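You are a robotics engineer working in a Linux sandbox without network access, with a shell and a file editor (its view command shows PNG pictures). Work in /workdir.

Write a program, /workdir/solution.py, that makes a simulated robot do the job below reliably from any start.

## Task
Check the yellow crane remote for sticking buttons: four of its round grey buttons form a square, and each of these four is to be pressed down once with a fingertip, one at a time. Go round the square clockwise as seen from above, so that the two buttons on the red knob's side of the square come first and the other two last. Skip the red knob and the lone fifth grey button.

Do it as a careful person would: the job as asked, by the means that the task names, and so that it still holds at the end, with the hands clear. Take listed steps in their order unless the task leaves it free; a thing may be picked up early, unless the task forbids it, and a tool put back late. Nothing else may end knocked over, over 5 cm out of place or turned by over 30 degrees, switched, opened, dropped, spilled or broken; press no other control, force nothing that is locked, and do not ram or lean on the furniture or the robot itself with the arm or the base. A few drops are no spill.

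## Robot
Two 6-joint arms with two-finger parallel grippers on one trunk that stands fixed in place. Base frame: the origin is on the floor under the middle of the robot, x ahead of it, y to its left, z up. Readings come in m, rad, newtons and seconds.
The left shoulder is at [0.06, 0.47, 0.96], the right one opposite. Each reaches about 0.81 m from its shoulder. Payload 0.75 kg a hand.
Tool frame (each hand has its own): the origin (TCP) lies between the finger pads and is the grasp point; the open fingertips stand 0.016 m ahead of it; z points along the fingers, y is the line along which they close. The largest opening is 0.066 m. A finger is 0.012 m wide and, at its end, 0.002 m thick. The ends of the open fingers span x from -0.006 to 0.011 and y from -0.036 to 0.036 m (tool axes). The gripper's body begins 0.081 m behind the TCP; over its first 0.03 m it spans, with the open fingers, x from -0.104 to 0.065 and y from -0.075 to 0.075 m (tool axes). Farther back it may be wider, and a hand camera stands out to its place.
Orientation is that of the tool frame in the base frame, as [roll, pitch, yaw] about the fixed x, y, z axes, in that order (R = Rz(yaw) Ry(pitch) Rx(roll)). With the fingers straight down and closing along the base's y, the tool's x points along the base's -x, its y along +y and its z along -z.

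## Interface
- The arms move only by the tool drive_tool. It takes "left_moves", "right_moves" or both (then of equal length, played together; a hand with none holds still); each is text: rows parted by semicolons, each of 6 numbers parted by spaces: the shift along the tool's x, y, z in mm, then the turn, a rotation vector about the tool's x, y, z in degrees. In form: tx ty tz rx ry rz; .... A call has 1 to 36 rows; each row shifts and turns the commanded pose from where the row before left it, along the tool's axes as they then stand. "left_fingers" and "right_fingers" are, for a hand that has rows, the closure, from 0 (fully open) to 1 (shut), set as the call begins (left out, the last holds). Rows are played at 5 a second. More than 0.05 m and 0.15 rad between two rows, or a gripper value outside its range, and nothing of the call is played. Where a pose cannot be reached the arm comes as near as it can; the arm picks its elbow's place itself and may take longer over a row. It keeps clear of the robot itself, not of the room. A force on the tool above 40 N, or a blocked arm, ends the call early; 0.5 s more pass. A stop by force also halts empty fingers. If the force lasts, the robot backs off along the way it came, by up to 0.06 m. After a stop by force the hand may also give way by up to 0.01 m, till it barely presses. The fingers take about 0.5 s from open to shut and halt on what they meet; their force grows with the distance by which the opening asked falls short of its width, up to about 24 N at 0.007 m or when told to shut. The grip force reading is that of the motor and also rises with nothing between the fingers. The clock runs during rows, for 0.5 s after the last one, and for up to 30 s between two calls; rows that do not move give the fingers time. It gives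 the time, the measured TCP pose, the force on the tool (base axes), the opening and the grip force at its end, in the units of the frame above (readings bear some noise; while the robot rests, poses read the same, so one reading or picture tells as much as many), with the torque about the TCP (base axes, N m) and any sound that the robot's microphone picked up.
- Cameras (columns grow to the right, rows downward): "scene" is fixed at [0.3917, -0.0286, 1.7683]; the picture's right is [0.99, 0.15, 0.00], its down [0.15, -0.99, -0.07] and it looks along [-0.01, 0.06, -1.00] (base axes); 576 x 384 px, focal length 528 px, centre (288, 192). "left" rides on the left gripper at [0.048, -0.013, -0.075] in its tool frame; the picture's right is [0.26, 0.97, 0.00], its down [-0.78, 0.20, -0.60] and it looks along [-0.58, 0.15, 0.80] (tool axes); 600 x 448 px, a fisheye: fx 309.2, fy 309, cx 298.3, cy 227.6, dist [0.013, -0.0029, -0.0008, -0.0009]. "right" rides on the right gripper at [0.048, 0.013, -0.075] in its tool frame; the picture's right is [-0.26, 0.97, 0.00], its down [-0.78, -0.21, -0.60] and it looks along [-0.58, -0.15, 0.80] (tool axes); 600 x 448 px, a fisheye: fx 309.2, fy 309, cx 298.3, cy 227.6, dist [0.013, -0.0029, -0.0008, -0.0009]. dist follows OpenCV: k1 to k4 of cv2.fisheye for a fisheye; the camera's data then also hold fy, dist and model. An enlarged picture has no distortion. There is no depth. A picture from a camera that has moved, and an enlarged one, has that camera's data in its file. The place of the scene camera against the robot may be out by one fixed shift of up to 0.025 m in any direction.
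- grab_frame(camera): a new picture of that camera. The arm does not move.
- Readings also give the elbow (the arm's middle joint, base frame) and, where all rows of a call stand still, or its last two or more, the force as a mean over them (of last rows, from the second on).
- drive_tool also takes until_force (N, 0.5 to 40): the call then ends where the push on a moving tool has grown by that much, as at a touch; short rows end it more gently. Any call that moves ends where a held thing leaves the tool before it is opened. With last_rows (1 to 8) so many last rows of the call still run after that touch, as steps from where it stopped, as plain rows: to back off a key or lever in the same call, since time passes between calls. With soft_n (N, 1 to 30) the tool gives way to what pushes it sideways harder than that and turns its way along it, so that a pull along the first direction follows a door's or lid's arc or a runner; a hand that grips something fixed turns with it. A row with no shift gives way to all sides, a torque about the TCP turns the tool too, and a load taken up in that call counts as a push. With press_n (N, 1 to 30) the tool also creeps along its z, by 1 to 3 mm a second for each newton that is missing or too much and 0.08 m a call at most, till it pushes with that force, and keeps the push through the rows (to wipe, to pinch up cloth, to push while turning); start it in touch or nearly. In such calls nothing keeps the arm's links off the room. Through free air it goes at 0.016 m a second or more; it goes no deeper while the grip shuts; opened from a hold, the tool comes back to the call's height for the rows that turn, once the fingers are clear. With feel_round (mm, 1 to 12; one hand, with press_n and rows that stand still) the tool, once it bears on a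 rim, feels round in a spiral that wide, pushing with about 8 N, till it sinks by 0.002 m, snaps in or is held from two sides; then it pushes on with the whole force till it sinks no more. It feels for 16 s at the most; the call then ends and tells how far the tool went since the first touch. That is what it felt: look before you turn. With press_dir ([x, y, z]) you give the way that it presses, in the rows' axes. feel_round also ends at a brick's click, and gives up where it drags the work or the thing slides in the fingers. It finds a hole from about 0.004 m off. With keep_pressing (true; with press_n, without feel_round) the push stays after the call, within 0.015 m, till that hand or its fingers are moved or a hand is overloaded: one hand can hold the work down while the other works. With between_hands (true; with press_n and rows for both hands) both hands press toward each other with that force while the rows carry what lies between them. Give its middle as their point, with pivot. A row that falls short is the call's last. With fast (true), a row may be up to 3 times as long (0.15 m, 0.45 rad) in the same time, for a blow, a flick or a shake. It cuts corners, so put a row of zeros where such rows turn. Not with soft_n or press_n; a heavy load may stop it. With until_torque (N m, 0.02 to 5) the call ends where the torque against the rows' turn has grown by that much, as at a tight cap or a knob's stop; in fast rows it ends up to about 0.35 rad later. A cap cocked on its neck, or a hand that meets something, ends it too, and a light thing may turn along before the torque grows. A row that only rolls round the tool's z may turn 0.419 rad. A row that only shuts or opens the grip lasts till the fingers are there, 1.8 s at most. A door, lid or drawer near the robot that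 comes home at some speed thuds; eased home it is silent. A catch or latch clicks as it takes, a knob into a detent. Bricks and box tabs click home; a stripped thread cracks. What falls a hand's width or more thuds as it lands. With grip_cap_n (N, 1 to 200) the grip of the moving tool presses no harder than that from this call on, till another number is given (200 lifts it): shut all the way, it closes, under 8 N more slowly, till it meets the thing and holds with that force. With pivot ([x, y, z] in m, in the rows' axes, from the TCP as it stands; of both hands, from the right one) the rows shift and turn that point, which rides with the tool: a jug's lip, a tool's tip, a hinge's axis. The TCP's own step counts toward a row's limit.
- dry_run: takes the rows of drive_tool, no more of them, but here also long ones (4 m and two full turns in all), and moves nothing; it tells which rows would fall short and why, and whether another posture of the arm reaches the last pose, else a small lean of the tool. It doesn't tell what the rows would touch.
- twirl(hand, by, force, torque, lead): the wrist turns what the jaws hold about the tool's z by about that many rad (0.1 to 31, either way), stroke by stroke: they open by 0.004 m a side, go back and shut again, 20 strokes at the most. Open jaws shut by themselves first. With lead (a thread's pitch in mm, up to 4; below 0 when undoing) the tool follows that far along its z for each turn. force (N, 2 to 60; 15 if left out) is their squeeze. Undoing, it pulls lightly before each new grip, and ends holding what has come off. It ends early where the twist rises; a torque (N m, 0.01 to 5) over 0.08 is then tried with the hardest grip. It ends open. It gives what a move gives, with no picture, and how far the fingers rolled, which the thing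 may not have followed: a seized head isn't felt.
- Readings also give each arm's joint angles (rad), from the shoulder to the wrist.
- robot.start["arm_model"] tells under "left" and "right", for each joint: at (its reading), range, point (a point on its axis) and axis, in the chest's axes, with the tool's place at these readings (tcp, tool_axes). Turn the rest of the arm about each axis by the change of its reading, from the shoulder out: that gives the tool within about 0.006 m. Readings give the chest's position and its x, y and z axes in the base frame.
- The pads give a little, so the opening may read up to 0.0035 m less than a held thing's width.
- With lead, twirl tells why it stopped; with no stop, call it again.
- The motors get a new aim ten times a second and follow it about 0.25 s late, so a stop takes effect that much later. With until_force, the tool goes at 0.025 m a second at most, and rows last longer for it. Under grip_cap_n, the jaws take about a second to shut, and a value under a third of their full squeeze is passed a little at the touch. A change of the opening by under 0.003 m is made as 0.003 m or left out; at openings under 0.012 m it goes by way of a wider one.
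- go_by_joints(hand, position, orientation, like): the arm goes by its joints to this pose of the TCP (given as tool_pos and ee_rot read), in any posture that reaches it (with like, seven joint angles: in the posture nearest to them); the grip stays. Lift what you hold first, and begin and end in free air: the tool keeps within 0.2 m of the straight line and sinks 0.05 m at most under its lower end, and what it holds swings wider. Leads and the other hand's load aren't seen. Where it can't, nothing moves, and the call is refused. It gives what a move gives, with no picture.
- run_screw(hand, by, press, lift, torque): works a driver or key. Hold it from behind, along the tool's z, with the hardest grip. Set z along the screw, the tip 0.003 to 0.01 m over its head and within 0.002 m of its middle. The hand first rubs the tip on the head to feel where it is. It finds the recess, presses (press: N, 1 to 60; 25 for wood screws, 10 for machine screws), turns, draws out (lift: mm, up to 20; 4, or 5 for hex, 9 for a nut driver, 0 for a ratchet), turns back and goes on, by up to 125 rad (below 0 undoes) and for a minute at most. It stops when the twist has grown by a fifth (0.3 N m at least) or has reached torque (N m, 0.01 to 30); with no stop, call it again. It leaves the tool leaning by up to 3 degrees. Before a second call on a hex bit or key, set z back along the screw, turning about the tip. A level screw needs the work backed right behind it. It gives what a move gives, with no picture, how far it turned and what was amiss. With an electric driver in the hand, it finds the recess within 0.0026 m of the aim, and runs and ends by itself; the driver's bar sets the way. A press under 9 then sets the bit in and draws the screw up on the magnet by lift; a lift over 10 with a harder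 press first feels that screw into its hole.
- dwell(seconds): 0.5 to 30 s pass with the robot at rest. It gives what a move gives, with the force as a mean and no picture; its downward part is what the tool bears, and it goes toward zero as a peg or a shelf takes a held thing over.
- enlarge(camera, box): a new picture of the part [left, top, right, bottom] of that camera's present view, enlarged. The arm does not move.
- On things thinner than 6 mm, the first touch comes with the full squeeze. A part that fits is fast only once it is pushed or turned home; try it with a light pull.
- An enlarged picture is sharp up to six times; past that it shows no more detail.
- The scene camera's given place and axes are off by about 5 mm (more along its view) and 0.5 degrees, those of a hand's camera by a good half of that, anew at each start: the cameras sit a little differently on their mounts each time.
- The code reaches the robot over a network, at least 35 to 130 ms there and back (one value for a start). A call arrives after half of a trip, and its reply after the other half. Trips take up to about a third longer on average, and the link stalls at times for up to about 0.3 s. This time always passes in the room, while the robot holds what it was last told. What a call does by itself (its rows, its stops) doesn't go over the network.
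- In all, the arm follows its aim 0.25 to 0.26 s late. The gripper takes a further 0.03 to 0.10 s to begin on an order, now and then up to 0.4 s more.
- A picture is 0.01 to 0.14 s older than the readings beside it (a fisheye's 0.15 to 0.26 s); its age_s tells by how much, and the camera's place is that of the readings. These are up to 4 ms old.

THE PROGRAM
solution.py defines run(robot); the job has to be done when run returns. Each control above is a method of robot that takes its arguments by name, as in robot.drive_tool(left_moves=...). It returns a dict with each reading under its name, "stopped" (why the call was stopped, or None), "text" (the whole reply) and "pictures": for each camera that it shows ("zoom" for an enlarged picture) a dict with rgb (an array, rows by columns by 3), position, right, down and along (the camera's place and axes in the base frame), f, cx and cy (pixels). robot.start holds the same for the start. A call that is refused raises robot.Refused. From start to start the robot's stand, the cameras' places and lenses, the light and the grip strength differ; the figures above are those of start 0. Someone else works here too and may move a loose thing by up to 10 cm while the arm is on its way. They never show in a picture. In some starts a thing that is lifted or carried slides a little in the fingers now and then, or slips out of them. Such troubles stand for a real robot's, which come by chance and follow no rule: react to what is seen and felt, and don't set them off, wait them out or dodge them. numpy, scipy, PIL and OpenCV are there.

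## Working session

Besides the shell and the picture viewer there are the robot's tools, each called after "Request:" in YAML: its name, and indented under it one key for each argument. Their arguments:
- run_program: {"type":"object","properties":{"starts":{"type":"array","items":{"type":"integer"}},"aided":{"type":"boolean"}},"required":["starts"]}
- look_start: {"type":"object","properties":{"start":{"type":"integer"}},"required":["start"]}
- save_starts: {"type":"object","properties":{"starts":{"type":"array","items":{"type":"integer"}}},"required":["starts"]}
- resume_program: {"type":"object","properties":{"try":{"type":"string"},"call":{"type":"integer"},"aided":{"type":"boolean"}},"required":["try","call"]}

Start 0 reads:
time: 0.0
left_tool_pos: [0.3135, 0.1657, 1.1291]
left_ee_rot: [3.133, -0.005, 3.141]
left_force: [-0.4, 0.4, -0.2]
left_torque: [-0.05, 0.03, 0.03]
left_finger_gap: 0.066
left_gripper_force: 0.1
left_joint angles: [0.878, 0.173, 0.0, 1.117, -0.002, 1.862, 0.876]
left_elbow: [0.13, 0.3848, 1.2448]
right_tool_pos: [0.2704, -0.1047, 1.1286]
right_ee_rot: [-3.131, -0.007, -3.14]
right_force: [0.4, 0.7, 0.4]
right_torque: [0.0, 0.03, 0.01]
right_finger_gap: 0.066
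right_gripper_force: 0.0
right_joint angles: [1.047, 0.279, 0.0, 0.963, 0.002, 1.911, 1.045]
right_elbow: [0.1299, -0.349, 1.232]
chest position: [-0.0001, -0.0, 0.9601]
chest axes: [[1.0, 0.0, 0.0], [0.0, 1.0, 0.0], [0.0, 0.0, 1.0]]
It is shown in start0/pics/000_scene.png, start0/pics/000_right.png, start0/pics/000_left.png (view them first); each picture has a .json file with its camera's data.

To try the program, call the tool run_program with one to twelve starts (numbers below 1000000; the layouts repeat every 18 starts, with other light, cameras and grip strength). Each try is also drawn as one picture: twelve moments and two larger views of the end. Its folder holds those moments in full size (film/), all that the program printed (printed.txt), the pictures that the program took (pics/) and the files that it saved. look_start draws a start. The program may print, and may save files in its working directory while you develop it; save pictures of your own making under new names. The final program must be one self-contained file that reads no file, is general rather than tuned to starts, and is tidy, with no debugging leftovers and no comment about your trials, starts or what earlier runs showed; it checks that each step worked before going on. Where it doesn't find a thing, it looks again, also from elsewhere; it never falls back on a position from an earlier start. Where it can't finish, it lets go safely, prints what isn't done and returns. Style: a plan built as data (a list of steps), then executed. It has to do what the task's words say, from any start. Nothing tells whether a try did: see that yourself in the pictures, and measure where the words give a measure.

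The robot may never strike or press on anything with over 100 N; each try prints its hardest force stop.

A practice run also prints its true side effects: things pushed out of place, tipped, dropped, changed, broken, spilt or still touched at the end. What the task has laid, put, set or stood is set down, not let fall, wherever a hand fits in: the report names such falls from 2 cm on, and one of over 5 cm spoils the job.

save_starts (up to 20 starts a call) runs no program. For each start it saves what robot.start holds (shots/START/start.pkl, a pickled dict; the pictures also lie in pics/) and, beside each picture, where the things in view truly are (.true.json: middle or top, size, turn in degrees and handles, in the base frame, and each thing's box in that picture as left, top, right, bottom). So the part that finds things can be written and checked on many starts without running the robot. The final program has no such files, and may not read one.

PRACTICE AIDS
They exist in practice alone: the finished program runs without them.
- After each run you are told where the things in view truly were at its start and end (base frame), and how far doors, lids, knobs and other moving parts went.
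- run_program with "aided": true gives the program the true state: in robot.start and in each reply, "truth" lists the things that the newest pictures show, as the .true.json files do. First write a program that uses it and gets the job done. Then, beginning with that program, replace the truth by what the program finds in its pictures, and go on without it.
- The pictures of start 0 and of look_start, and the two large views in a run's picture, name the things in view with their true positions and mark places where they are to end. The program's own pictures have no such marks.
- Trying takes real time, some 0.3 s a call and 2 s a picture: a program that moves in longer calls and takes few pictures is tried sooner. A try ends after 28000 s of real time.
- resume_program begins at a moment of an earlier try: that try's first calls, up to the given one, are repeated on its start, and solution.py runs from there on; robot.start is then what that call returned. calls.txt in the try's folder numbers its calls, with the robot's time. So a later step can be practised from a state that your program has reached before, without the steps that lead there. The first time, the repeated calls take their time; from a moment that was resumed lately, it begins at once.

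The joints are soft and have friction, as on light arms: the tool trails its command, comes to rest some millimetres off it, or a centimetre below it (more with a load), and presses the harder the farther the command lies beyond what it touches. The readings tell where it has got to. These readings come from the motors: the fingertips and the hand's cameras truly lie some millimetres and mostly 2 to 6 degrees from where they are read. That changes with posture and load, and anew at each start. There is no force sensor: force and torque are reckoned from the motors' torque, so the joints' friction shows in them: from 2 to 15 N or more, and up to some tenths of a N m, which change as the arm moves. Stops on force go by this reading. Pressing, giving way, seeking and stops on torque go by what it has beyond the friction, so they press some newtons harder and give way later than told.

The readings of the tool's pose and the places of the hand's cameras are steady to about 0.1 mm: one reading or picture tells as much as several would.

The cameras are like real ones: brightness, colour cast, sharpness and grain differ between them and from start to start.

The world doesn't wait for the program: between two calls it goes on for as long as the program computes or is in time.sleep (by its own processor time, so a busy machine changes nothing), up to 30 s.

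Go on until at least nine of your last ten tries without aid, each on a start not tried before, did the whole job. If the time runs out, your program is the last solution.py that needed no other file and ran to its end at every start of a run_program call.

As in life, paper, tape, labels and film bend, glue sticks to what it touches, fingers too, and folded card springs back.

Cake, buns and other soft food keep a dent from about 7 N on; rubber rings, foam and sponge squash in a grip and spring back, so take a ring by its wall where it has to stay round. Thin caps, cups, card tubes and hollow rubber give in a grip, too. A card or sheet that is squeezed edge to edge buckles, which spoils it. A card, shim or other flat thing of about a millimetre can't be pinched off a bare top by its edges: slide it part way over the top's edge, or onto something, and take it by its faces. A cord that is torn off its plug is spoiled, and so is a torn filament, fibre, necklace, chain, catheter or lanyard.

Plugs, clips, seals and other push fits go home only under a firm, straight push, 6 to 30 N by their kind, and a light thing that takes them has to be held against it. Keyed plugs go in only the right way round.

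```bash
cd /workdir; ls -laR . | head -50; cat start0/pics/*.json
```

```text
.:
total 16
drwxr-xr-x  4 agent agent 4096 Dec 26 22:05 .
drwxr-xr-x 22 root  root  4096 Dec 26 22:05 ..
drwxr-xr-x  2 agent agent 4096 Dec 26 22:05 pics
drwxr-xr-x  3 agent agent 4096 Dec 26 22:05 start0

./pics:
total 8
drwxr-xr-x 2 agent agent 4096 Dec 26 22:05 .
drwxr-xr-x 4 agent agent 4096 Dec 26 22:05 ..

./start0:
total 12
drwxr-xr-x 3 agent agent 4096 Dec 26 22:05 .
drwxr-xr-x 4 agent agent 4096 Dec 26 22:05 ..
drwxr-xr-x 2 agent agent 4096 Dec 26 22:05 pics

./start0/pics:
total 1200
drwxr-xr-x 2 agent agent   4096 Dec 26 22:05 .
drwxr-xr-x 3 agent agent   4096 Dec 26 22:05 ..
-rw-r--r-- 1 agent agent    273 Jan  1  1970 000_left.json
-rw-r--r-- 1 agent agent 433044 Jan  1  1970 000_left.png
-rw-r--r-- 1 agent agent    276 Jan  1  1970 000_right.json
-rw-r--r-- 1 agent agent 401301 Jan  1  1970 000_right.png
-rw-r--r-- 1 agent agent    198 Jan  1  1970 000_scene.json
-rw-r--r-- 1 agent agent 372010 Jan  1  1970 000_scene.png
{"position": [0.265, 0.1522, 1.2037], "right": [-0.2559, 0.9666, 0.0091], "down": [0.7786, 0.2005, 0.5946], "along": [0.5729, 0.1592, -0.804], "f": 309.2, "cx": 298.3, "cy": 227.6, "fy": 309.0, "dist": [0.013, -0.0029, -0.0008, -0.0009], "model": "fisheye", "age_s": 0.232}{"position": [0.2231, -0.0918, 1.204], "right": [0.254, 0.9672, -0.0116], "down": [0.7802, -0.1978, 0.5935], "along": [0.5717, -0.1597, -0.8048], "f": 309.2, "cx": 298.3, "cy": 227.6, "fy": 309.0, "dist": [0.013, -0.0029, -0.0008, -0.0009], "model": "fisheye", "age_s": 0.182}{"position": [0.3917, -0.0286, 1.7683], "right": [0.9889, 0.1484, 0.0], "down": [0.1481, -0.9868, -0.0656], "along": [-0.0097, 0.0649, -0.9978], "f": 527.5, "cx": 288.0, "cy": 192.0, "age_s": 0.088}
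```

View /workdir/start0/pics/000_scene.png

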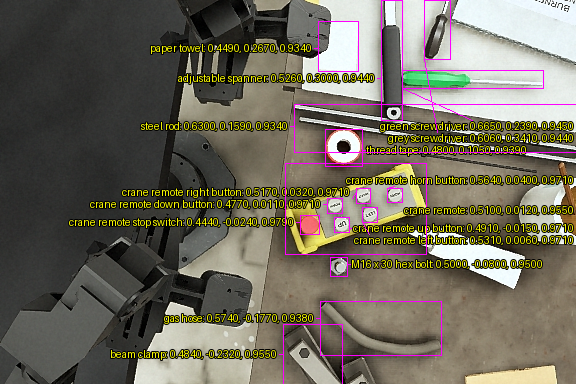

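View /workdir/start0/pics/000_right.png

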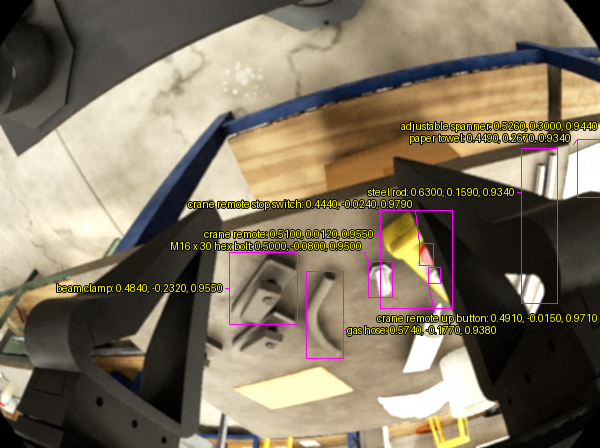

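View /workdir/start0/pics/000_left.png

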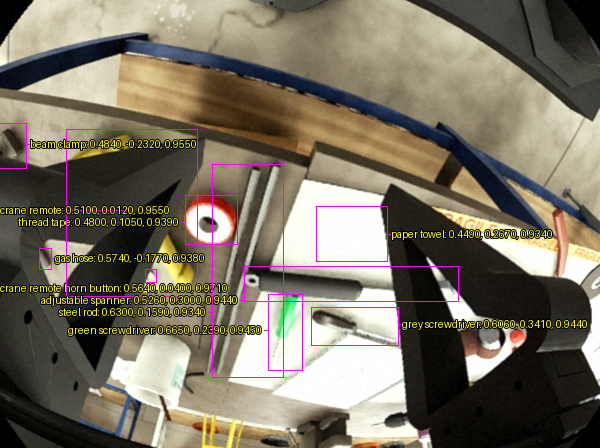

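Request:
save_starts:
  starts: [0,1,2,3,4,5,6,7,8,9,10,11,12,13,14,15,16,17]

```text
shots/0: start.pkl, pics/000_scene.true.json, pics/000_right.true.json, pics/000_left.true.json
shots/1: start.pkl, pics/000_scene.true.json, pics/000_right.true.json, pics/000_left.true.json
shots/2: start.pkl, pics/000_scene.true.json, pics/000_right.true.json, pics/000_left.true.json
shots/3: start.pkl, pics/000_scene.true.json, pics/000_right.true.json, pics/000_left.true.json
shots/4: start.pkl, pics/000_scene.true.json, pics/000_right.true.json, pics/000_left.true.json
shots/5: start.pkl, pics/000_scene.true.json, pics/000_right.true.json, pics/000_left.true.json
shots/6: start.pkl, pics/000_scene.true.json, pics/000_right.true.json, pics/000_left.true.json
shots/7: start.pkl, pics/000_scene.true.json, pics/000_right.true.json, pics/000_left.true.json
shots/8: start.pkl, pics/000_scene.true.json, pics/000_right.true.json, pics/000_left.true.json
shots/9: start.pkl, pics/000_scene.true.json, pics/000_right.true.json, pics/000_left.true.json
shots/10: start.pkl, pics/000_scene.true.json, pics/000_right.true.json, pics/000_left.true.json
shots/11: start.pkl, pics/000_scene.true.json, pics/000_right.true.json, pics/000_left.true.json
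shots/12: start.pkl, pics/000_scene.true.json, pics/000_right.true.json, pics/000_left.true.json
shots/13: start.pkl, pics/000_scene.true.json, pics/000_right.true.json, pics/000_left.true.json
shots/14: start.pkl, pics/000_scene.true.json, pics/000_right.true.json, pics/000_left.true.json
shots/15: start.pkl, pics/000_scene.true.json, pics/000_right.true.json, pics/000_left.true.json
shots/16: start.pkl, pics/000_scene.true.json, pics/000_right.true.json, pics/000_left.true.json
shots/17: start.pkl, pics/000_scene.true.json, pics/000_right.true.json, pics/000_left.true.json
```

```bash
cd /workdir; cat shots/0/pics/000_scene.true.json | head -c 5000; echo; python3 -c "
import pickle
d=pickle.load(open('shots/0/start.pkl','rb'))
for k,v in d.items():
    if k=='pictures':
        for c,p in v.items(): print(c,{a:(b if a!='rgb' else b.shape) for a,b in p.items()})
    else: print(repr(k),repr(v))
"; nproc; python3 -V; python3 -c "import cv2,scipy,numpy;print(cv2.__version__,scipy.__version__,numpy.__version__)"; pip list 2>/dev/null
```

```text
{"time_s": 0.0, "things": [{"name": "crane remote up button", "centre": [0.491, -0.015, 0.971], "handles": [[0.491, -0.015, 0.974]], "moves": "slides", "axis": [0.0, 0.0, -1.0], "now": -0.0, "shut_open": [0.0, 0.004], "box": [334, 217, 349, 232]}, {"name": "crane remote down button", "centre": [0.477, 0.011, 0.971], "handles": [[0.477, 0.011, 0.974]], "moves": "slides", "axis": [0.0, 0.0, -1.0], "now": -0.0, "shut_open": [0.0, 0.004], "box": [327, 198, 342, 213]}, {"name": "crane remote right button", "centre": [0.517, 0.032, 0.971], "handles": [[0.517, 0.032, 0.974]], "moves": "slides", "axis": [0.0, 0.0, -1.0], "now": -0.0, "shut_open": [0.0, 0.004], "box": [356, 188, 370, 203]}, {"name": "crane remote left button", "centre": [0.531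, 0.006, 0.971], "handles": [[0.531, 0.006, 0.974]], "moves": "slides", "axis": [0.0, 0.0, -1.0], "now": -0.0, "shut_open": [0.0, 0.004], "box": [362, 207, 377, 222]}, {"name": "crane remote horn button", "centre": [0.564, 0.04, 0.971], "handles": [[0.564, 0.04, 0.974]], "moves": "slides", "axis": [0.0, 0.0, -1.0], "now": -0.0, "shut_open": [0.0, 0.004], "box": [387, 188, 402, 202]}, {"name": "crane remote stop switch", "centre": [0.444, -0.024, 0.979], "handles": [[0.444, -0.024, 0.982]], "moves": "turns", "axis": [0.0, 0.0, -1.0], "pivot": [0.444, -0.024, 0.97], "now": -0.0, "shut_open": [0.0, 60.0], "box": [300, 215, 319, 234]}, {"name": "thread tape", "centre": [0.48, 0.105, 0.939], "size": [0.056, 0.055, 0.017], "yaw": 150.0, "tilt": 0, "foot_top_z": [0.93, 0.947], "box": [325, 129, 362, 166]}, {"name": "paper towel", "centre": [0.449, 0.267, 0.934], "corners": [[0.416, 0.304, 0.934], [0.423, 0.225, 0.934], [0.482, 0.23, 0.934], [0.475, 0.309, 0.934]], "top_z": 0.934, "own_corners": [[0.482, 0.23, 0.934], [0.475, 0.309, 0.934], [0.416, 0.304, 0.934], [0.423, 0.225, 0.934]], "lies_open": 1.0, "box": [318, 21, 358, 71]}, {"name": "M16 x 30 hex bolt", "centre": [0.5, -0.08, 0.95], "size": [0.029, 0.025, 0.04], "yaw": 90.0, "tilt": 0, "foot_top_z": [0.93, 0.97], "box": [330, 257, 347, 276]}, {"name": "crane remote", "centre": [0.51, 0.012, 0.955], "size": [0.206, 0.08, 0.05], "yaw": -152.0, "tilt": 0, "foot_top_z": [0.93, 0.98], "box": [285, 163, 426, 254]}, {"name": "beam clamp", "centre": [0.484, -0.232, 0.955], "size": [0.12, 0.042, 0.05], "yaw": 131.0, "tilt": 0, "foot_top_z": [0.93, 0.98], "box": [283, 324, 342, 384]}, {"name": "adjustable spanner", "centre": [0.526, 0.3, 0.944], "size": [0.287, 0.05, 0.02], "yaw": 100.0, "tilt": 0, "foot_top_z": [0.934, 0.954], "box":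 [381, 0, 402, 120]}, {"name": "green screwdriver", "centre": [0.665, 0.239, 0.945], "size": [0.22, 0.024, 0.024], "yaw": 6.0, "tilt": 22, "foot_top_z": [0.929, 0.961], "box": [402, 70, 543, 88]}, {"name": "gas hose", "centre": [0.574, -0.177, 0.938], "corners": [[0.485, -0.141, 0.938], [0.67, -0.175, 0.938], [0.67, -0.175, 0.938], [0.485, -0.141, 0.938]], "top_z": 0.938, "box": [320, 301, 441, 355]}, {"name": "steel rod", "centre": [0.63, 0.159, 0.934], "size": [0.47, 0.009, 0.01], "yaw": -180.0, "tilt": 30, "foot_top_z": [0.928, 0.941], "box": [294, 104, 576, 152]}, {"name": "grey screwdriver", "centre": [0.606, 0.341, 0.944], "size": [0.15, 0.022, 0.022], "yaw": 80.0, "tilt": 22, "foot_top_z": [0.93, 0.959], "box": [424, 0, 450, 59]}]}
'stopped' None
'text' 'time: 0.0\nleft_tool_pos: [0.3135, 0.1657, 1.1291]\nleft_ee_rot: [3.133, -0.005, 3.141]\nleft_force: [-0.4, 0.4, -0.2]\nleft_torque: [-0.05, 0.03, 0.03]\nleft_finger_gap: 0.066\nleft_gripper_force: 0.1\nleft_joint angles: [0.878, 0.173, 0.0, 1.117, -0.002, 1.862, 0.876]\nleft_elbow: [0.13, 0.3848, 1.2448]\nright_tool_pos: [0.2704, -0.1047, 1.1286]\nright_ee_rot: [-3.131, -0.007, -3.14]\nright_force: [0.4, 0.7, 0.4]\nright_torque: [0.0, 0.03, 0.01]\nright_finger_gap: 0.066\nright_gripper_force: 0.0\nright_joint angles: [1.047, 0.279, 0.0, 0.963, 0.002, 1.911, 1.045]\nright_elbow: [0.1299, -0.349, 1.232]\nchest position: [-0.0001, -0.0, 0.9601]\nchest axes: [[1.0, 0.0, 0.0], [0.0, 1.0, 0.0], [0.0, 0.0, 1.0]]'
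'time' 0.0
'left_tool_pos' [0.3135, 0.1657, 1.1291]
'left_ee_rot' [3.133, -0.005, 3.141]
'left_force' [-0.4, 0.4, -0.2]
'left_torque' [-0.05, 0.03, 0.03]
'left_finger_gap' 0.066
'left_gripper_force' 0.1
'left_joint angles' [0.878, 0.173, 0.0, 1.117, -0.002, 1.862, 0.876]
'left_elbow' [0.13, 0.3848, 1.2448]
'right_tool_pos' [0.2704, -0.1047, 1.1286]
'right_ee_rot' [-3.131, -0.007, -3.14]
'right_force' [0.4, 0.7, 0.4]
'right_torque' [0.0, 0.03, 0.01]
'right_finger_gap' 0.066
'right_gripper_force' 0.0
'right_joint angles' [1.047, 0.279, 0.0, 0.963, 0.002, 1.911, 1.045]
'right_elbow' [0.1299, -0.349, 1.232]
'chest position' [-0.0001, -0.0, 0.9601]
'chest axes' [[1.0, 0.0, 0.0], [0.0, 1.0, 0.0], [0.0, 0.0, 1.0]]
scene {'position': array([ 0.3917, -0.0286,  1.7683]), 'right': array([0.9889, 0.1484, 0.    ]), 'down': array([ 0.1481, -0.9868, -0.0656]), 'along': array([-0.0097,  0.0649, -0.9978]), 'f': 527.5, 'cx': 288.0, 'cy': 192.0, 'age_s': 0.088, 'rgb': (384, 576, 3)}
right {'position': array([ 0.2231, -0.0918,  1.204 ]), 'right': array([ 0.254 ,  0.9672, -0.0116]), 'down': array([ 0.7802, -0.1978,  0.5935]), 'along': array([ 0.5717, -0.1597, -0.8048]), 'f': 309.2, 'cx': 298.3, 'cy': 227.6, 'fy': 309.0, 'dist': array([ 0.013 , -0.0029, -0.0008, -0.0009]), 'model': 'fisheye', 'age_s': 0.182, 'rgb': (448, 600, 3)}
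left {'position': array([0.265 , 0.1522, 1.2037]), 'right': array([-0.2559,  0.9666,  0.0091]), 'down': array([0.7786, 0.2005, 0.5946]), 'along': array([ 0.5729,  0.1592, -0.804 ]), 'f': 309.2, 'cx': 298.3, 'cy': 227.6, 'fy': 309.0, 'dist': array([ 0.013 , -0.0029, -0.0008, -0.0009]), 'model': 'fisheye', 'age_s': 0.232, 'rgb': (448, 600, 3)}
'arm_model' {'left': {'at': [0.87738, 0.17191, 0.0, 1.11701, -0.00175, 1.86262, 0.87528], 'range': [[-3.05433, 3.05433], [-1.81514, 1.22173], [0.0, 0.0], [0.03491, 3.10669], [-3.05433, 3.05433], [-1.8326, 2.19911], [-3.05433, 3.05433]], 'point': [[0.06, 0.47, -0.048], [0.06, 0.47, 0.0], [0.06, 0.47, 0.0], [0.1303, 0.3854, 0.2854], [0.2531, 0.2377, 0.341], [0.3145, 0.1638, 0.3688], [0.314, 0.1647, 0.2641]], 'axis': [[0.0, 0.0, -1.0], [0.769, 0.6392, 0.0], [0.0, 0.0, 0.0], [0.769, 0.6392, 0.0], [-0.614, 0.7387, -0.2781], [0.7687, 0.6396, 0.0016], [0.0052, -0.0088, 0.9999]], 'slides': [False, False, False, False, False, False, False], 'tcp': [0.3135, 0.1656, 0.1691], 'tool_axes': [[-1.0, 0.0007, 0.0044], [0.0007, 1.0, 0.0088], [-0.0044, 0.0088, -1.0]]}, 'right': {'at': [1.04755, 0.2796, 0.0, 0.9629, 0.0014, 1.91114, 1.0458], 'range': [[-3.05433, 3.05433], [-1.81514, 1.22173], [0.0, 0.0], [0.03491, 3.10669], [-3.05433, 3.05433], [-1.8326, 2.19911], [-3.05433, 3.05433]], 'point': [[0.06, -0.47, -0.0481], [0.06, -0.47, 0.0], [0.06, -0.47, 0.0], [0.13, -0.3487, 0.2719], [0.2246, -0.1847, 0.3364], [0.2719, -0.1027, 0.3686], [0.2711, -0.1037, 0.2639]], 'axis': [[0.0, 0.0, 1.0], [-0.8662, 0.4997, 0.0], [0.0, 0.0, 0.0], [-0.8662, 0.4997, 0.0], [0.473, 0.8199, 0.3224], [-0.8664, 0.4993, 0.0014], [-0.0072, -0.0097, -0.9999]], 'slides': [False, False, False, False, False, False, False], 'tcp': [0.2705, -0.1047, 0.1689], 'tool_axes': [[-1.0, -0.0013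, 0.0064], [-0.0014, 1.0, -0.0097], [-0.0064, -0.0097, -0.9999]]}}
2
Python 3.13.15
4.12.0 1.16.1 2.3.5
```

```bash
cd /workdir; mkdir -p dev; python3 -c "
import pickle,cv2,numpy as np
ims=[]
for s in range(18):
    d=pickle.load(open(f'shots/{s}/start.pkl','rb'))
    im=d['pictures']['scene']['rgb'][:,:,::-1].copy()
    cv2.putText(im,str(s),(5,25),0,0.9,(0,255,0),2)
    ims.append(im)
for k in range(2):
    m=np.vstack([np.hstack(ims[k*9+r*3:k*9+r*3+3]) for r in range(3)])
    cv2.imwrite(f'dev/m{k}.png',m)
"
```

```text
(no output)
```

View /workdir/dev/m0.png

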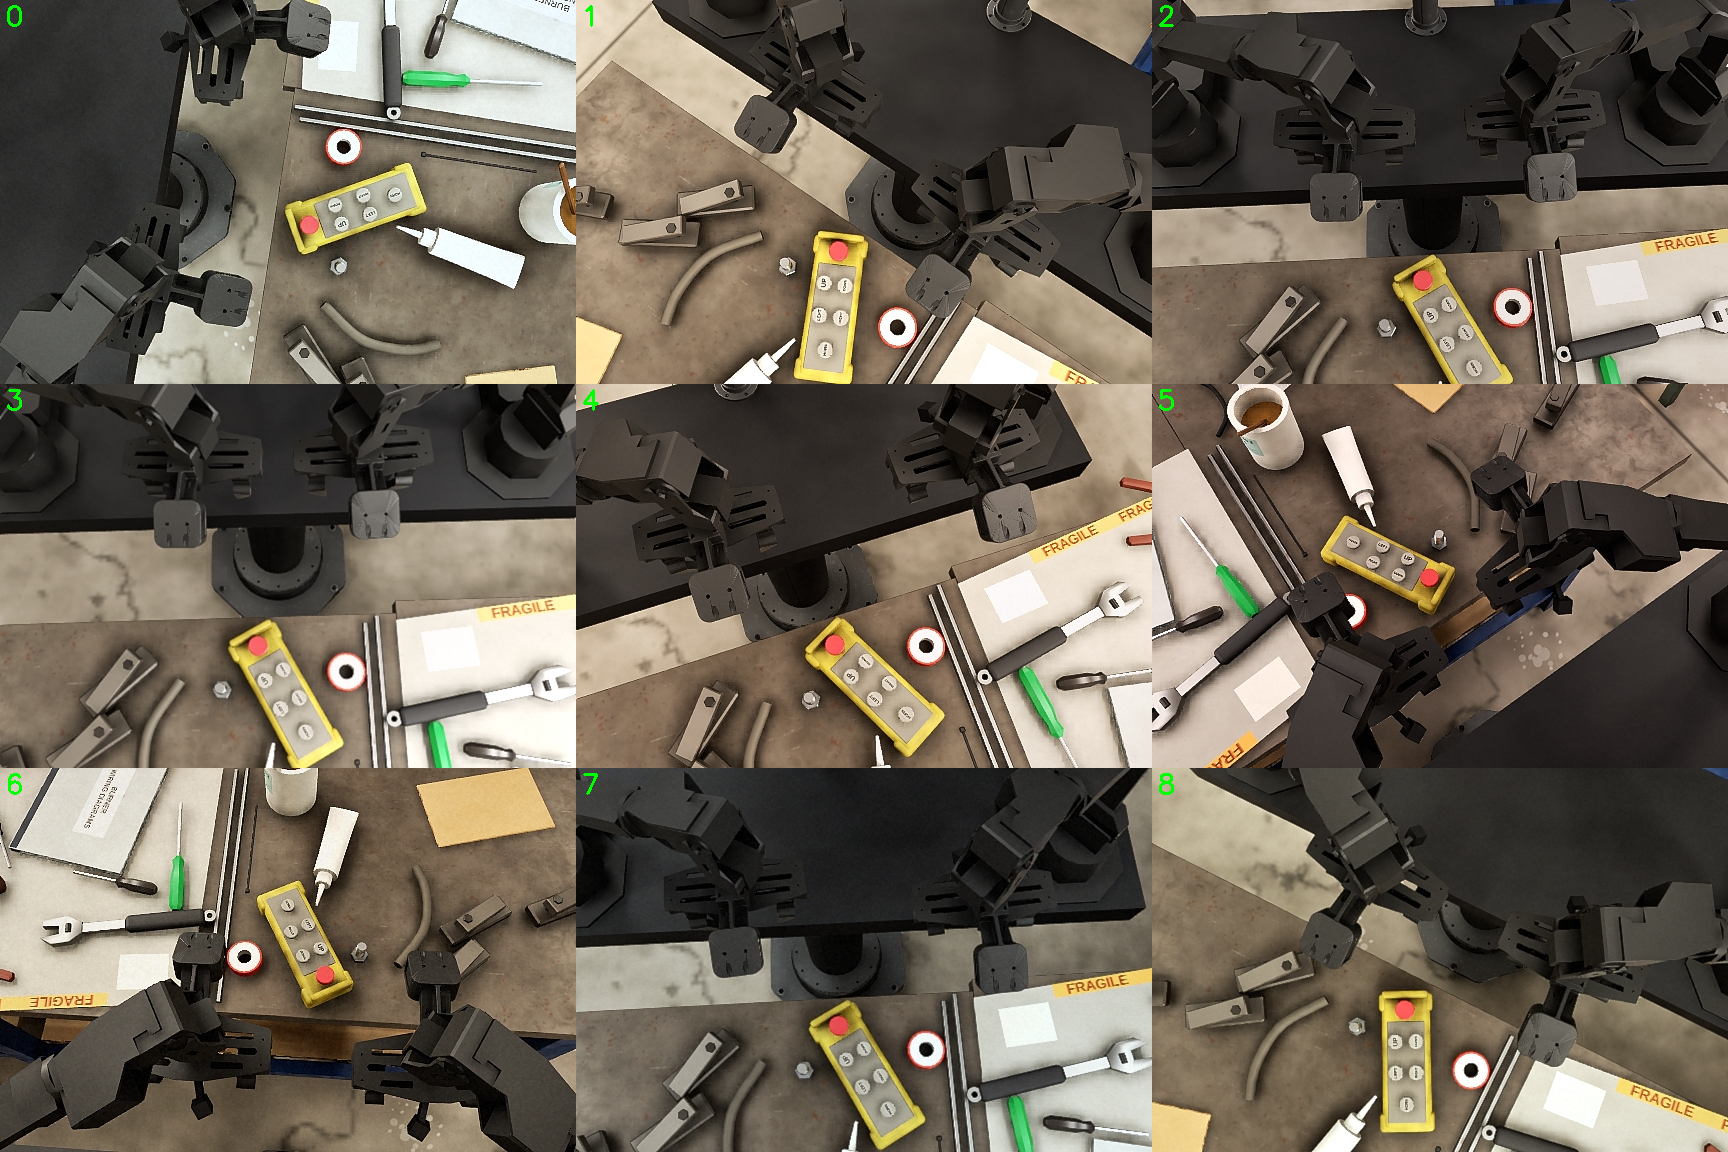

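View /workdir/dev/m1.png

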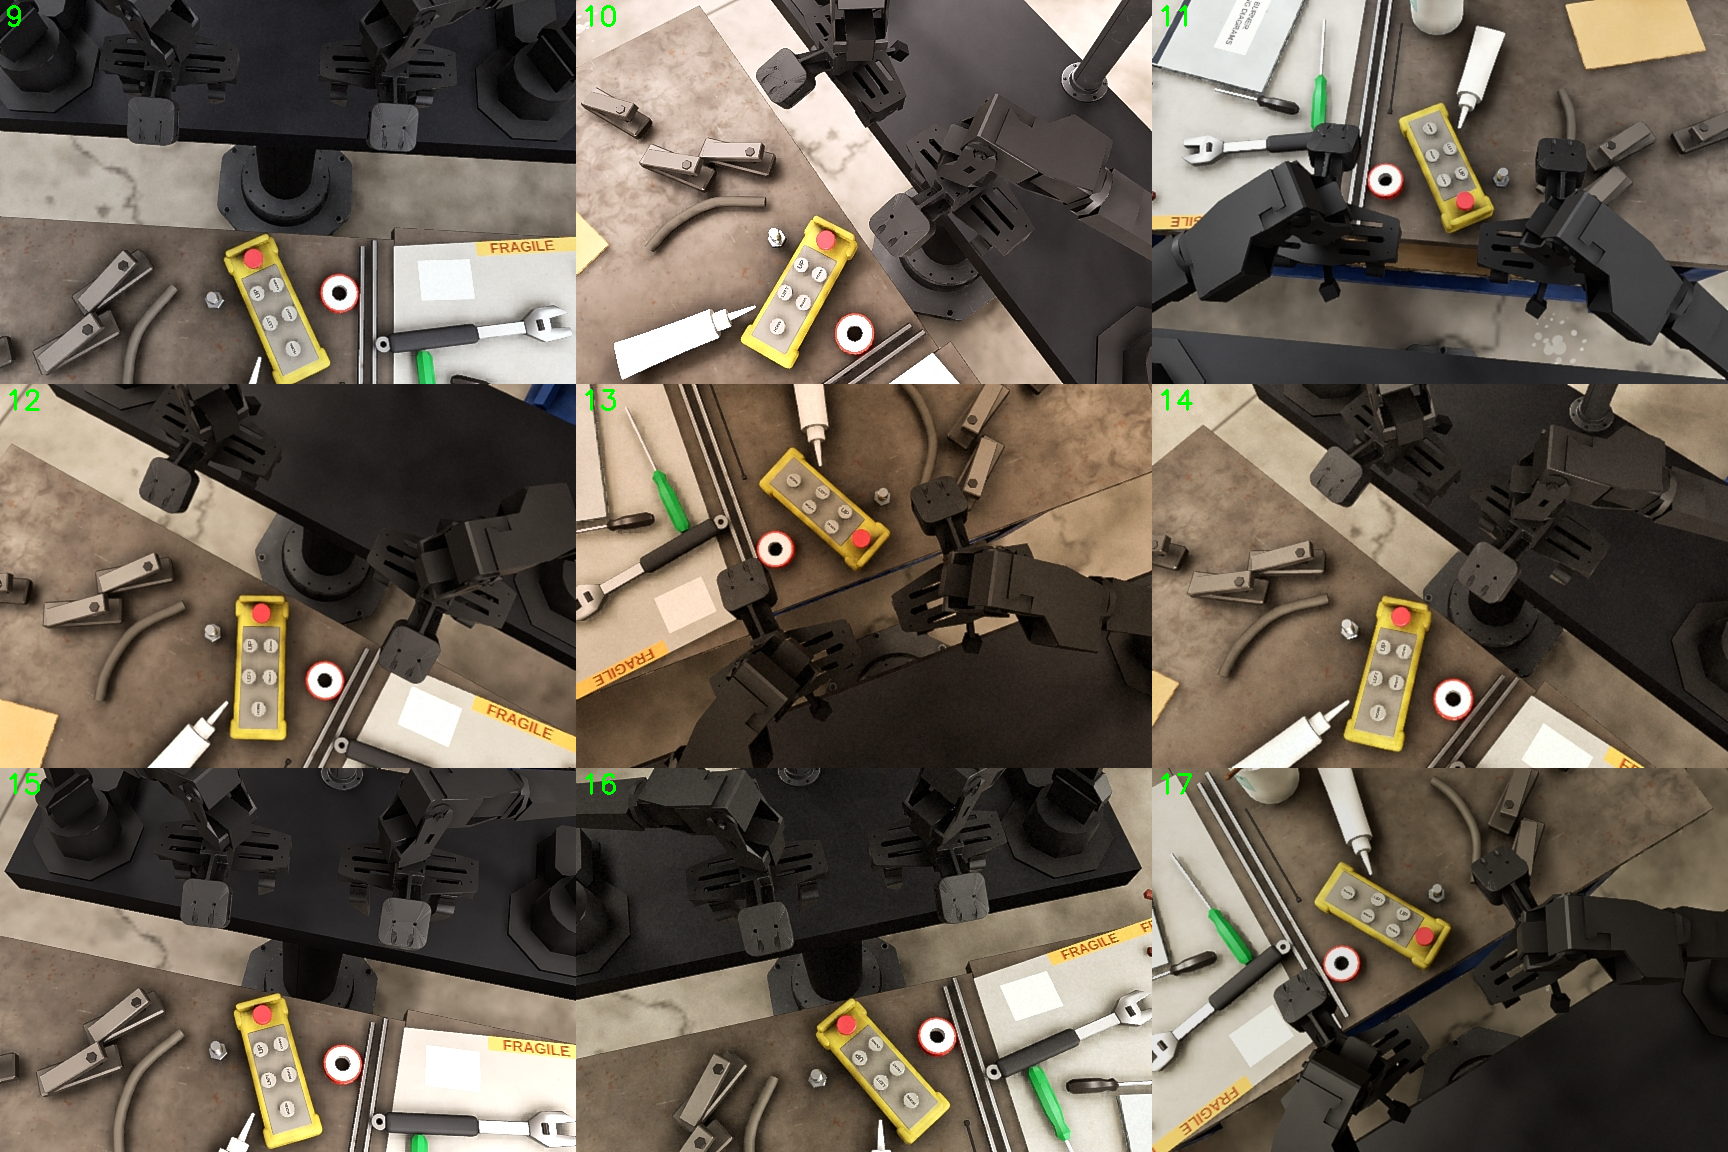

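```bash
cd /workdir; python3 -c "
import pickle,json,numpy as np
np.set_printoptions(precision=4,suppress=True,linewidth=200)
for s in range(18):
    d=pickle.load(open(f'shots/{s}/start.pkl','rb'))
    t={x['name']:x for x in json.load(open(f'shots/{s}/pics/000_scene.true.json'))['things']}
    r=t['crane remote']
    print(s,r['centre'],r['size'],r['yaw'],r['foot_top_z'],[t['crane remote '+n]['handles'][0] for n in ['up button','down button','right button','left button','horn button','stop switch']])
    p=d['pictures']['scene']
    print('    ',p['position'],p['along'],p['f'],d['left_tool_pos'],d['right_tool_pos'],d['chest position'],d['pictures']['left']['f'],d['pictures']['left']['cx'],d['pictures']['left']['cy'])
"
```

```text
0 [0.51, 0.012, 0.955] [0.206, 0.08, 0.05] -152.0 [0.93, 0.98] [[0.491, -0.015, 0.974], [0.477, 0.011, 0.974], [0.517, 0.032, 0.974], [0.531, 0.006, 0.974], [0.564, 0.04, 0.974], [0.444, -0.024, 0.982]]
     [ 0.3917 -0.0286  1.7683] [-0.0097  0.0649 -0.9978] 527.5 [0.3135, 0.1657, 1.1291] [0.2704, -0.1047, 1.1286] [-0.0001, -0.0, 0.9601] 309.2 298.3 227.6
1 [0.46, 0.062, 0.955] [0.206, 0.08, 0.05] -152.0 [0.93, 0.98] [[0.441, 0.035, 0.974], [0.427, 0.061, 0.974], [0.467, 0.082, 0.974], [0.481, 0.056, 0.974], [0.514, 0.09, 0.974], [0.394, 0.026, 0.982]]
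     [0.5061 0.1557 1.7445] [-0.2504 -0.176  -0.952 ] 527.5 [0.314, 0.1637, 1.129] [0.2805, -0.0742, 1.1283] [0.0001, 0.0001, 0.96] 309.2 298.3 227.6
2 [0.46, 0.012, 0.955] [0.206, 0.08, 0.05] -152.0 [0.93, 0.98] [[0.441, -0.015, 0.974], [0.427, 0.011, 0.974], [0.467, 0.032, 0.974], [0.481, 0.006, 0.974], [0.514, 0.04, 0.974], [0.394, -0.024, 0.982]]
     [ 0.5978 -0.006   1.7216] [-0.3956  0.0162 -0.9183] 527.5 [0.27, 0.1071, 1.1297] [0.2766, -0.0888, 1.1295] [0.0001, 0.0002, 0.96] 309.2 298.3 227.6
3 [0.51, 0.012, 0.955] [0.206, 0.08, 0.05] -152.0 [0.93, 0.98] [[0.491, -0.015, 0.974], [0.477, 0.011, 0.974], [0.517, 0.032, 0.974], [0.531, 0.006, 0.974], [0.564, 0.04, 0.974], [0.444, -0.024, 0.982]]
     [0.5703 0.0085 1.7476] [-0.2893  0.0067 -0.9572] 527.5 [0.2697, 0.1083, 1.1294] [0.2783, -0.0823, 1.1287] [0.0002, -0.0, 0.9599] 309.2 298.3 227.6
4 [0.46, 0.062, 0.955] [0.206, 0.08, 0.05] -152.0 [0.93, 0.98] [[0.441, 0.035, 0.974], [0.427, 0.061, 0.974], [0.467, 0.082, 0.974], [0.481, 0.056, 0.974], [0.514, 0.09, 0.974], [0.394, 0.026, 0.982]]
     [ 0.5308 -0.0008  1.7397] [-0.2994  0.1006 -0.9488] 527.5 [0.2945, 0.1978, 1.1677] [0.2828, -0.0654, 1.1286] [-0.0002, 0.0001, 0.96] 309.2 298.3 227.6
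5 [0.46, 0.012, 0.955] [0.206, 0.08, 0.05] -152.0 [0.93, 0.98] [[0.441, -0.015, 0.974], [0.427, 0.011, 0.974], [0.467, 0.032, 0.974], [0.481, 0.006, 0.974], [0.514, 0.04, 0.974], [0.394, -0.024, 0.982]]
     [0.1741 0.1093 1.7416] [ 0.2858 -0.1943 -0.9384] 527.5 [0.2573, 0.1343, 1.1515] [0.2736, -0.0974, 1.1288] [-0.0001, -0.0001, 0.96] 309.2 298.3 227.6
6 [0.51, 0.012, 0.955] [0.206, 0.08, 0.05] -152.0 [0.93, 0.98] [[0.491, -0.015, 0.974], [0.477, 0.011, 0.974], [0.517, 0.032, 0.974], [0.531, 0.006, 0.974], [0.564, 0.04, 0.974], [0.444, -0.024, 0.982]]
     [ 0.171  -0.0059  1.7348] [ 0.3777  0.0241 -0.9256] 527.5 [0.269, 0.1103, 1.1292] [0.2638, -0.1196, 1.1293] [-0.0, 0.0001, 0.96] 309.2 298.3 227.6
7 [0.46, 0.062, 0.955] [0.206, 0.08, 0.05] -152.0 [0.93, 0.98] [[0.441, 0.035, 0.974], [0.427, 0.061, 0.974], [0.467, 0.082, 0.974], [0.481, 0.056, 0.974], [0.514, 0.09, 0.974], [0.394, 0.026, 0.982]]
     [0.5204 0.0369 1.7471] [-0.2887  0.0167 -0.9573] 527.5 [0.2971, 0.193, 1.1302] [0.2785, -0.0803, 1.1289] [-0.0, -0.0001, 0.96] 309.2 298.3 227.6
8 [0.46, 0.012, 0.955] [0.206, 0.08, 0.05] -152.0 [0.93, 0.98] [[0.441, -0.015, 0.974], [0.427, 0.011, 0.974], [0.467, 0.032, 0.974], [0.481, 0.006, 0.974], [0.514, 0.04, 0.974], [0.394, -0.024, 0.982]]
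     [0.3952 0.0347 1.77  ] [-0.0997 -0.0504 -0.9937] 527.5 [0.2633, 0.1225, 1.1293] [0.2722, -0.1012, 1.1291] [-0.0, -0.0001, 0.9601] 309.2 298.3 227.6
9 [0.51, 0.012, 0.955] [0.206, 0.08, 0.05] -152.0 [0.93, 0.98] [[0.491, -0.015, 0.974], [0.477, 0.011, 0.974], [0.517, 0.033, 0.974], [0.531, 0.006, 0.974], [0.564, 0.04, 0.974], [0.444, -0.023, 0.982]]
     [0.5845 0.0233 1.745 ] [-0.3065 -0.0173 -0.9517] 527.5 [0.2629, 0.1238, 1.1292] [0.2671, -0.1135, 1.1299] [0.0001, 0.0, 0.96] 309.2 298.3 227.6
10 [0.46, 0.062, 0.955] [0.206, 0.08, 0.05] -152.0 [0.93, 0.98] [[0.441, 0.035, 0.974], [0.427, 0.061, 0.974], [0.467, 0.083, 0.974], [0.481, 0.056, 0.974], [0.514, 0.09, 0.974], [0.394, 0.027, 0.982]]
     [0.4743 0.238  1.7303] [-0.1995 -0.2998 -0.9329] 527.5 [0.2615, 0.1257, 1.1295] [0.2794, -0.0776, 1.1288] [-0.0001, -0.0001, 0.96] 309.2 298.3 227.6
11 [0.46, 0.012, 0.955] [0.206, 0.08, 0.05] -152.0 [0.93, 0.98] [[0.441, -0.015, 0.974], [0.427, 0.011, 0.974], [0.467, 0.032, 0.974], [0.481, 0.006, 0.974], [0.514, 0.04, 0.974], [0.394, -0.024, 0.982]]
     [ 0.1528 -0.0077  1.7446] [ 0.3226  0.0266 -0.9461] 527.5 [0.266, 0.1161, 1.1288] [0.267, -0.1136, 1.1295] [0.0002, 0.0001, 0.9601] 309.2 298.3 227.6
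12 [0.46, 0.062, 0.955] [0.206, 0.08, 0.05] -152.0 [0.93, 0.98] [[0.441, 0.035, 0.974], [0.427, 0.061, 0.974], [0.467, 0.082, 0.974], [0.481, 0.056, 0.974], [0.514, 0.09, 0.974], [0.394, 0.026, 0.982]]
     [0.4857 0.1153 1.7545] [-0.2206 -0.1254 -0.9673] 527.5 [0.298, 0.1922, 1.1298] [0.2754, -0.0922, 1.1294] [0.0, 0.0001, 0.9599] 309.2 298.3 227.6
13 [0.46, 0.012, 0.955] [0.206, 0.08, 0.05] -152.0 [0.93, 0.98] [[0.441, -0.015, 0.974], [0.427, 0.011, 0.974], [0.467, 0.032, 0.974], [0.481, 0.006, 0.974], [0.514, 0.04, 0.974], [0.394, -0.024, 0.982]]
     [0.2912 0.0226 1.7706] [ 0.0799 -0.0301 -0.9964] 527.5 [0.2685, 0.1107, 1.1291] [0.2737, -0.0961, 1.1286] [-0.0001, 0.0001, 0.96] 309.2 298.3 227.6
14 [0.46, 0.062, 0.955] [0.206, 0.08, 0.05] -152.0 [0.93, 0.98] [[0.441, 0.035, 0.974], [0.427, 0.061, 0.974], [0.467, 0.082, 0.974], [0.481, 0.056, 0.974], [0.514, 0.09, 0.974], [0.394, 0.026, 0.982]]
     [0.5297 0.2055 1.7267] [-0.2877 -0.2408 -0.927 ] 527.5 [0.2613, 0.1247, 1.1286] [0.2862, -0.0494, 1.1284] [-0.0001, 0.0001, 0.96] 309.2 298.3 227.6
15 [0.46, 0.012, 0.955] [0.206, 0.08, 0.05] -152.0 [0.93, 0.98] [[0.441, -0.015, 0.974], [0.427, 0.011, 0.974], [0.467, 0.032, 0.974], [0.481, 0.006, 0.974], [0.514, 0.04, 0.974], [0.394, -0.024, 0.982]]
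     [0.5967 0.0487 1.7199] [-0.3858 -0.084  -0.9188] 524.3 [0.2622, 0.1259, 1.1292] [0.2781, -0.0843, 1.1285] [-0.0001, -0.0001, 0.9599] 309.2 298.3 227.6
16 [0.46, 0.012, 0.955] [0.206, 0.08, 0.05] -152.0 [0.93, 0.98] [[0.441, -0.015, 0.974], [0.427, 0.011, 0.974], [0.467, 0.032, 0.974], [0.481, 0.006, 0.974], [0.514, 0.04, 0.974], [0.394, -0.024, 0.982]]
     [ 0.5811 -0.0386  1.7258] [-0.373   0.0856 -0.9239] 527.5 [0.269, 0.1093, 1.1286] [0.2739, -0.0964, 1.1291] [0.0, -0.0, 0.9599] 309.2 298.3 227.6
17 [0.46, 0.012, 0.955] [0.206, 0.08, 0.05] -152.0 [0.93, 0.98] [[0.441, -0.015, 0.974], [0.427, 0.011, 0.974], [0.467, 0.032, 0.974], [0.481, 0.006, 0.974], [0.514, 0.04, 0.974], [0.394, -0.024, 0.982]]
     [0.2623 0.0494 1.7657] [ 0.1312 -0.0812 -0.988 ] 527.5 [0.2627, 0.1238, 1.1294] [0.2721, -0.1018, 1.1291] [-0.0, -0.0, 0.9601] 309.2 298.3 227.6
```

```bash
cd /workdir; cat > dev/common.py <<'EOF'
import pickle, numpy as np
from scipy.spatial.transform import Rotation as Rot
np.set_printoptions(precision=4, suppress=True, linewidth=200)
LOG=[]
def keep(tag, r):
    LOG.append((tag, r))
    return r
def dump():
    pickle.dump(LOG, open('log.pkl','wb'))
def pose(r, h):
    return np.array(r[h+'_tool_pos']), Rot.from_euler('xyz', r[h+'_ee_rot']).as_matrix()
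def orient(az, tilt, roll):
    R0=np.diag([-1.,1,-1])
    return Rot.from_euler('z',az).as_matrix()@Rot.from_euler('y',-tilt).as_matrix()@R0@Rot.from_euler('z',roll).as_matrix()
class Arm:
    def __init__(s, robot, h):
        s.robot=robot; s.h=h; s.p,s.R=pose(robot.start,h)
    def go(s, p, R=None, step=0.03, tag='go', hold=0, **kw):
        R=s.R if R is None else R
        rv=Rot.from_matrix(s.R.T@R).as_rotvec()
        n=int(max(1,np.ceil(np.linalg.norm(p-s.p)/step),np.ceil(np.linalg.norm(rv)/0.12)))
        rows=[]; Rk=s.R
        for k in range(n):
            rows.append(np.r_[Rk.T@(p-s.p)/n*1000,np.degrees(rv/n)])
            Rk=Rk@Rot.from_rotvec(rv/n).as_matrix()
        rows+= [np.zeros(6)]*hold
        txt='; '.join(' '.join('%.3f'%v for v in r) for r in rows)
        r=s.robot.drive_tool(**{s.h+'_moves':txt},**kw)
        s.p,s.R=np.array(p,float),R
        mp,mR=pose(r,s.h)
        print(tag,'t',r['time'],'cmd',s.p,'err mm',(mp-s.p)*1000,'rot',np.degrees(Rot.from_matrix(mR@R.T).as_rotvec()).round(2),'F',r[s.h+'_force'],'stop',r['stopped'],list(r.get('pictures',{})))
        r['cmd']=(s.p.copy(),s.R.copy())
        return keep(tag,r)
EOF
cat > dev/e1.py <<'EOF'
def run(robot):
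    keep('start',robot.start)
    T={x['name']:x for x in robot.start['truth']} if isinstance(robot.start['truth'],list) else robot.start['truth']
    print(T.keys())
    b=np.array(T['crane remote down button']['handles'][0])
    c=np.mean([T['crane remote %s button'%n]['handles'][0] for n in ('up','down','left','right')],0)
    a=Arm(robot,'left')
    az=np.arctan2(c[1]-0.47,c[0]-0.06)
    try:
        R=orient(az,np.radians(38),0)
        r=a.go(c+[0,0,0.12]-R[:,2]*0.06,R,tag='view')
        print(r['text'])
        keep('f',robot.grab_frame(camera='left'))
        r=a.go(c+[0,0,0.06]-R[:,2]*0.016,R,tag='view2',left_fingers=1.0,hold=2)
        print(r['text'])
        keep('f',robot.grab_frame(camera='left'))
        keep('f',robot.grab_frame(camera='scene'))
        for roll in (45,90,0,-45,-90):
            R=orient(az,np.radians(38),np.radians(roll))
            r=a.go(c+[0,0,0.04]-R[:,2]*0.016,R,tag='roll%d'%roll,hold=2)
            keep('f',robot.grab_frame(camera='left'))
            keep('f',robot.grab_frame(camera='right'))
        r=a.go(c+[0,0,0.12]-R[:,2]*0.06,R,tag='view')
    finally:
        dump()
EOF
cat dev/common.py dev/e1.py > solution.py
```

```text
(no output)
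```

Request:
run_program:
  starts: [0]
  aided: true

```text
start 0: the program ran to its end; ended at 20 s after 21 calls; force stops 0; side effects: none; picture: runs/002_start0/film.png
truly, at the start (base frame, m): crane remote up button middle [0.491, -0.015, 0.971], slid to -0.0 (shut 0.0, open 0.004); crane remote down button middle [0.477, 0.011, 0.971], slid to -0.0 (shut 0.0, open 0.004); crane remote right button middle [0.517, 0.032, 0.971], slid to -0.0 (shut 0.0, open 0.004); crane remote left button middle [0.531, 0.006, 0.971], slid to -0.0 (shut 0.0, open 0.004); crane remote horn button middle [0.564, 0.04, 0.971], slid to -0.0 (shut 0.0, open 0.004); crane remote stop switch middle [0.444, -0.024, 0.979], turned to -0.0 degrees (shut 0.0, open 60.0); thread tape middle [0.48, 0.105, 0.939], turned 150.0 degrees; paper towel middle [0.449, 0.267, 0.934], its own corners [[0.482, 0.23, 0.934], [0.475, 0.309, 0.934], [0.416, 0.304, 0.934], [0.423, 0.225, 0.934]], 100% lying open; M16 x 30 hex bolt middle [0.5, -0.08, 0.95], turned 90.0 degrees; crane remote middle [0.51, 0.012, 0.955], turned -152.0 degrees; beam clamp middle [0.484, -0.232, 0.955], turned 131.0 degrees; adjustable spanner middle [0.526, 0.3, 0.944], turned 100.0 degrees; green screwdriver middle [0.665, 0.239, 0.945], turned 6.0 degrees; gas hose middle [0.574, -0.177, 0.938]; steel rod middle [0.63, 0.159, 0.934], turned -180.0 degrees; grey screwdriver middle [0.606, 0.341, 0.944], turned 80.0 degrees
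truly, at the end (base frame, m): crane remote up button middle [0.491, -0.015, 0.971], slid to -0.0 (shut 0.0, open 0.004); crane remote down button middle [0.477, 0.011, 0.971], slid to -0.0 (shut 0.0, open 0.004); crane remote right button middle [0.517, 0.032, 0.971], slid to -0.0 (shut 0.0, open 0.004); crane remote left button middle [0.531, 0.006, 0.971], slid to -0.0 (shut 0.0, open 0.004); crane remote horn button middle [0.564, 0.04, 0.971], slid to -0.0 (shut 0.0, open 0.004); crane remote stop switch middle [0.444, -0.024, 0.979], turned to -0.0 degrees (shut 0.0, open 60.0); crane remote middle [0.51, 0.012, 0.955], turned -152.0 degrees; thread tape middle [0.48, 0.105, 0.939], turned 150.0 degrees; M16 x 30 hex bolt middle [0.5, -0.08, 0.95], turned 90.0 degrees; steel rod middle [0.64, 0.139, 0.934], turned 180.0 degrees; steel rod middle [0.63, 0.159, 0.934], turned -180.0 degrees; sealant tube middle [0.676, -0.026, 0.951], turned 168.0 degrees; gas hose middle [0.574, -0.177, 0.938]; cable tie middle [0.697, 0.114, 0.932], turned -180.0 degrees; beam clamp middle [0.484, -0.232, 0.955], turned 131.0 degrees; green screwdriver middle [0.665, 0.239, 0.945], turned 6.0 degrees
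truly, parts that move: crane remote up button slides from 0 (shut) to 4 (open) mm: -0 at the start, -0 to -0 on the way, -0 at the end; crane remote down button slides from 0 (shut) to 4 (open) mm: -0 at the start, -0 to -0 on the way, -0 at the end; crane remote right button slides from 0 (shut) to 4 (open) mm: -0 at the start, -0 to -0 on the way, -0 at the end; crane remote left button slides from 0 (shut) to 4 (open) mm: -0 at the start, -0 to -0 on the way, -0 at the end; crane remote horn button slides from 0 (shut) to 4 (open) mm: -0 at the start, -0 to -0 on the way, -0 at the end; crane remote stop switch turns from 0 (shut) to 60 (open) degrees: -0 at the start, -0 to -0 on the way, -0 at the end
 []
time: 2.4
left_tool_pos: [0.477, 0.0369, 1.1412]
left_ee_rot: [3.142, 0.653, 2.339]
left_force: [-17.1, 17.1, -12.4]
left_torque: [0.39, 0.29, 0.05]
left_finger_gap: 0.066
left_gripper_force: 0.1
left_joint angles: [0.805, 0.518, 0.0, 0.681, -0.002, 1.292, 0.002]
left_elbow: [0.1989, 0.3259, 1.191]
right_tool_pos: [0.2706, -0.1047, 1.1285]
right_ee_rot: [-3.131, -0.005, -3.14]
right_force: [2.0, 3.1, 4.9]
right_torque: [-0.32, 0.3, 0.02]
right_finger_gap: 0.066
right_gripper_force: 0.1
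right_joint angles: [1.047, 0.279, 0.0, 0.963, 0.0, 1.911, 1.045]
right_elbow: [0.1299, -0.349, 1.232]
left joints allow a turn about the tool's z of: [2.967, -2.967]
chest position: [-0.0001, -0.0, 0.9601]
chest axes: [[1.0, 0.0, 0.0], [0.0, 1.0, 0.0], [0.0, 0.0, 1.0]]
view2 t 4.2 cmd [0.4972 0.0156 1.0466] err mm [-1.2705  1.5013  8.1918] rot [-0.26 -0.29  0.14] F [4.2, -3.3, 8.0] stop None []
time: 4.2
left_tool_pos: [0.4959, 0.0171, 1.0548]
left_ee_rot: [3.141, 0.67, 2.339]
left_force: [4.2, -3.3, 8.0]
left_mean force: [3.82, -3.15, 6.99]
left_torque: [0.37, 0.32, -0.02]
left_finger_gap: 0.0
left_gripper_force: 18.6
left_joint angles: [0.805, 0.541, 0.0, 0.946, 0.0, 0.984, 0.0]
left_elbow: [0.2029, 0.322, 1.1858]
right_tool_pos: [0.2706, -0.1046, 1.1283]
right_ee_rot: [-3.131, -0.005, -3.14]
right_force: [2.8, 3.1, 4.7]
right_mean force: [2.54, 3.48, 4.1]
right_torque: [-0.29, 0.27, 0.04]
right_finger_gap: 0.066
right_gripper_force: 0.0
right_joint angles: [1.047, 0.279, 0.0, 0.963, 0.0, 1.909, 1.045]
right_elbow: [0.1299, -0.349, 1.232]
left joints allow a turn about the tool's z of: [2.967, -2.967]
chest position: [-0.0001, -0.0, 0.9601]
chest axes: [[1.0, 0.0, 0.0], [0.0, 1.0, 0.0], [0.0, 0.0, 1.0]]
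roll45 t 6.7 cmd [0.4972 0.0156 1.0266] err mm [ 0.5295 -0.2987  5.8918] rot [-0.35 -0.2   0.21] F [4.2, -4.7, 6.4] stop None []
roll90 t 9.2 cmd [0.4972 0.0156 1.0266] err mm [-0.2705 -0.3987  2.9918] rot [-0.14  0.03 -0.12] F [6.8, -6.6, 6.3] stop None []
roll0 t 13.1 cmd [0.4972 0.0156 1.0266] err mm [0.3295 0.2013 1.7918] rot [ 0.07 -0.22  0.06] F [-4.3, 3.3, 1.4] stop None []
roll-45 t 15.6 cmd [0.4972 0.0156 1.0266] err mm [ 0.1295 -0.6987  0.9918] rot [ 0.03 -0.26 -0.23] F [-6.0, 6.2, -0.8] stop None []
roll-90 t 18.2 cmd [0.4972 0.0156 1.0266] err mm [-0.5705 -0.2987  0.7918] rot [ 0.23  0.06 -0.31] F [1.8, -2.4, 5.5] stop None []
view t 19.7 cmd [0.4784 0.0351 1.1413] err mm [  2.6107  -3.3201 -19.1806] rot [ 1.39  1.17 -0.2 ] F [-3.7, 4.2, -9.3] stop None []
```

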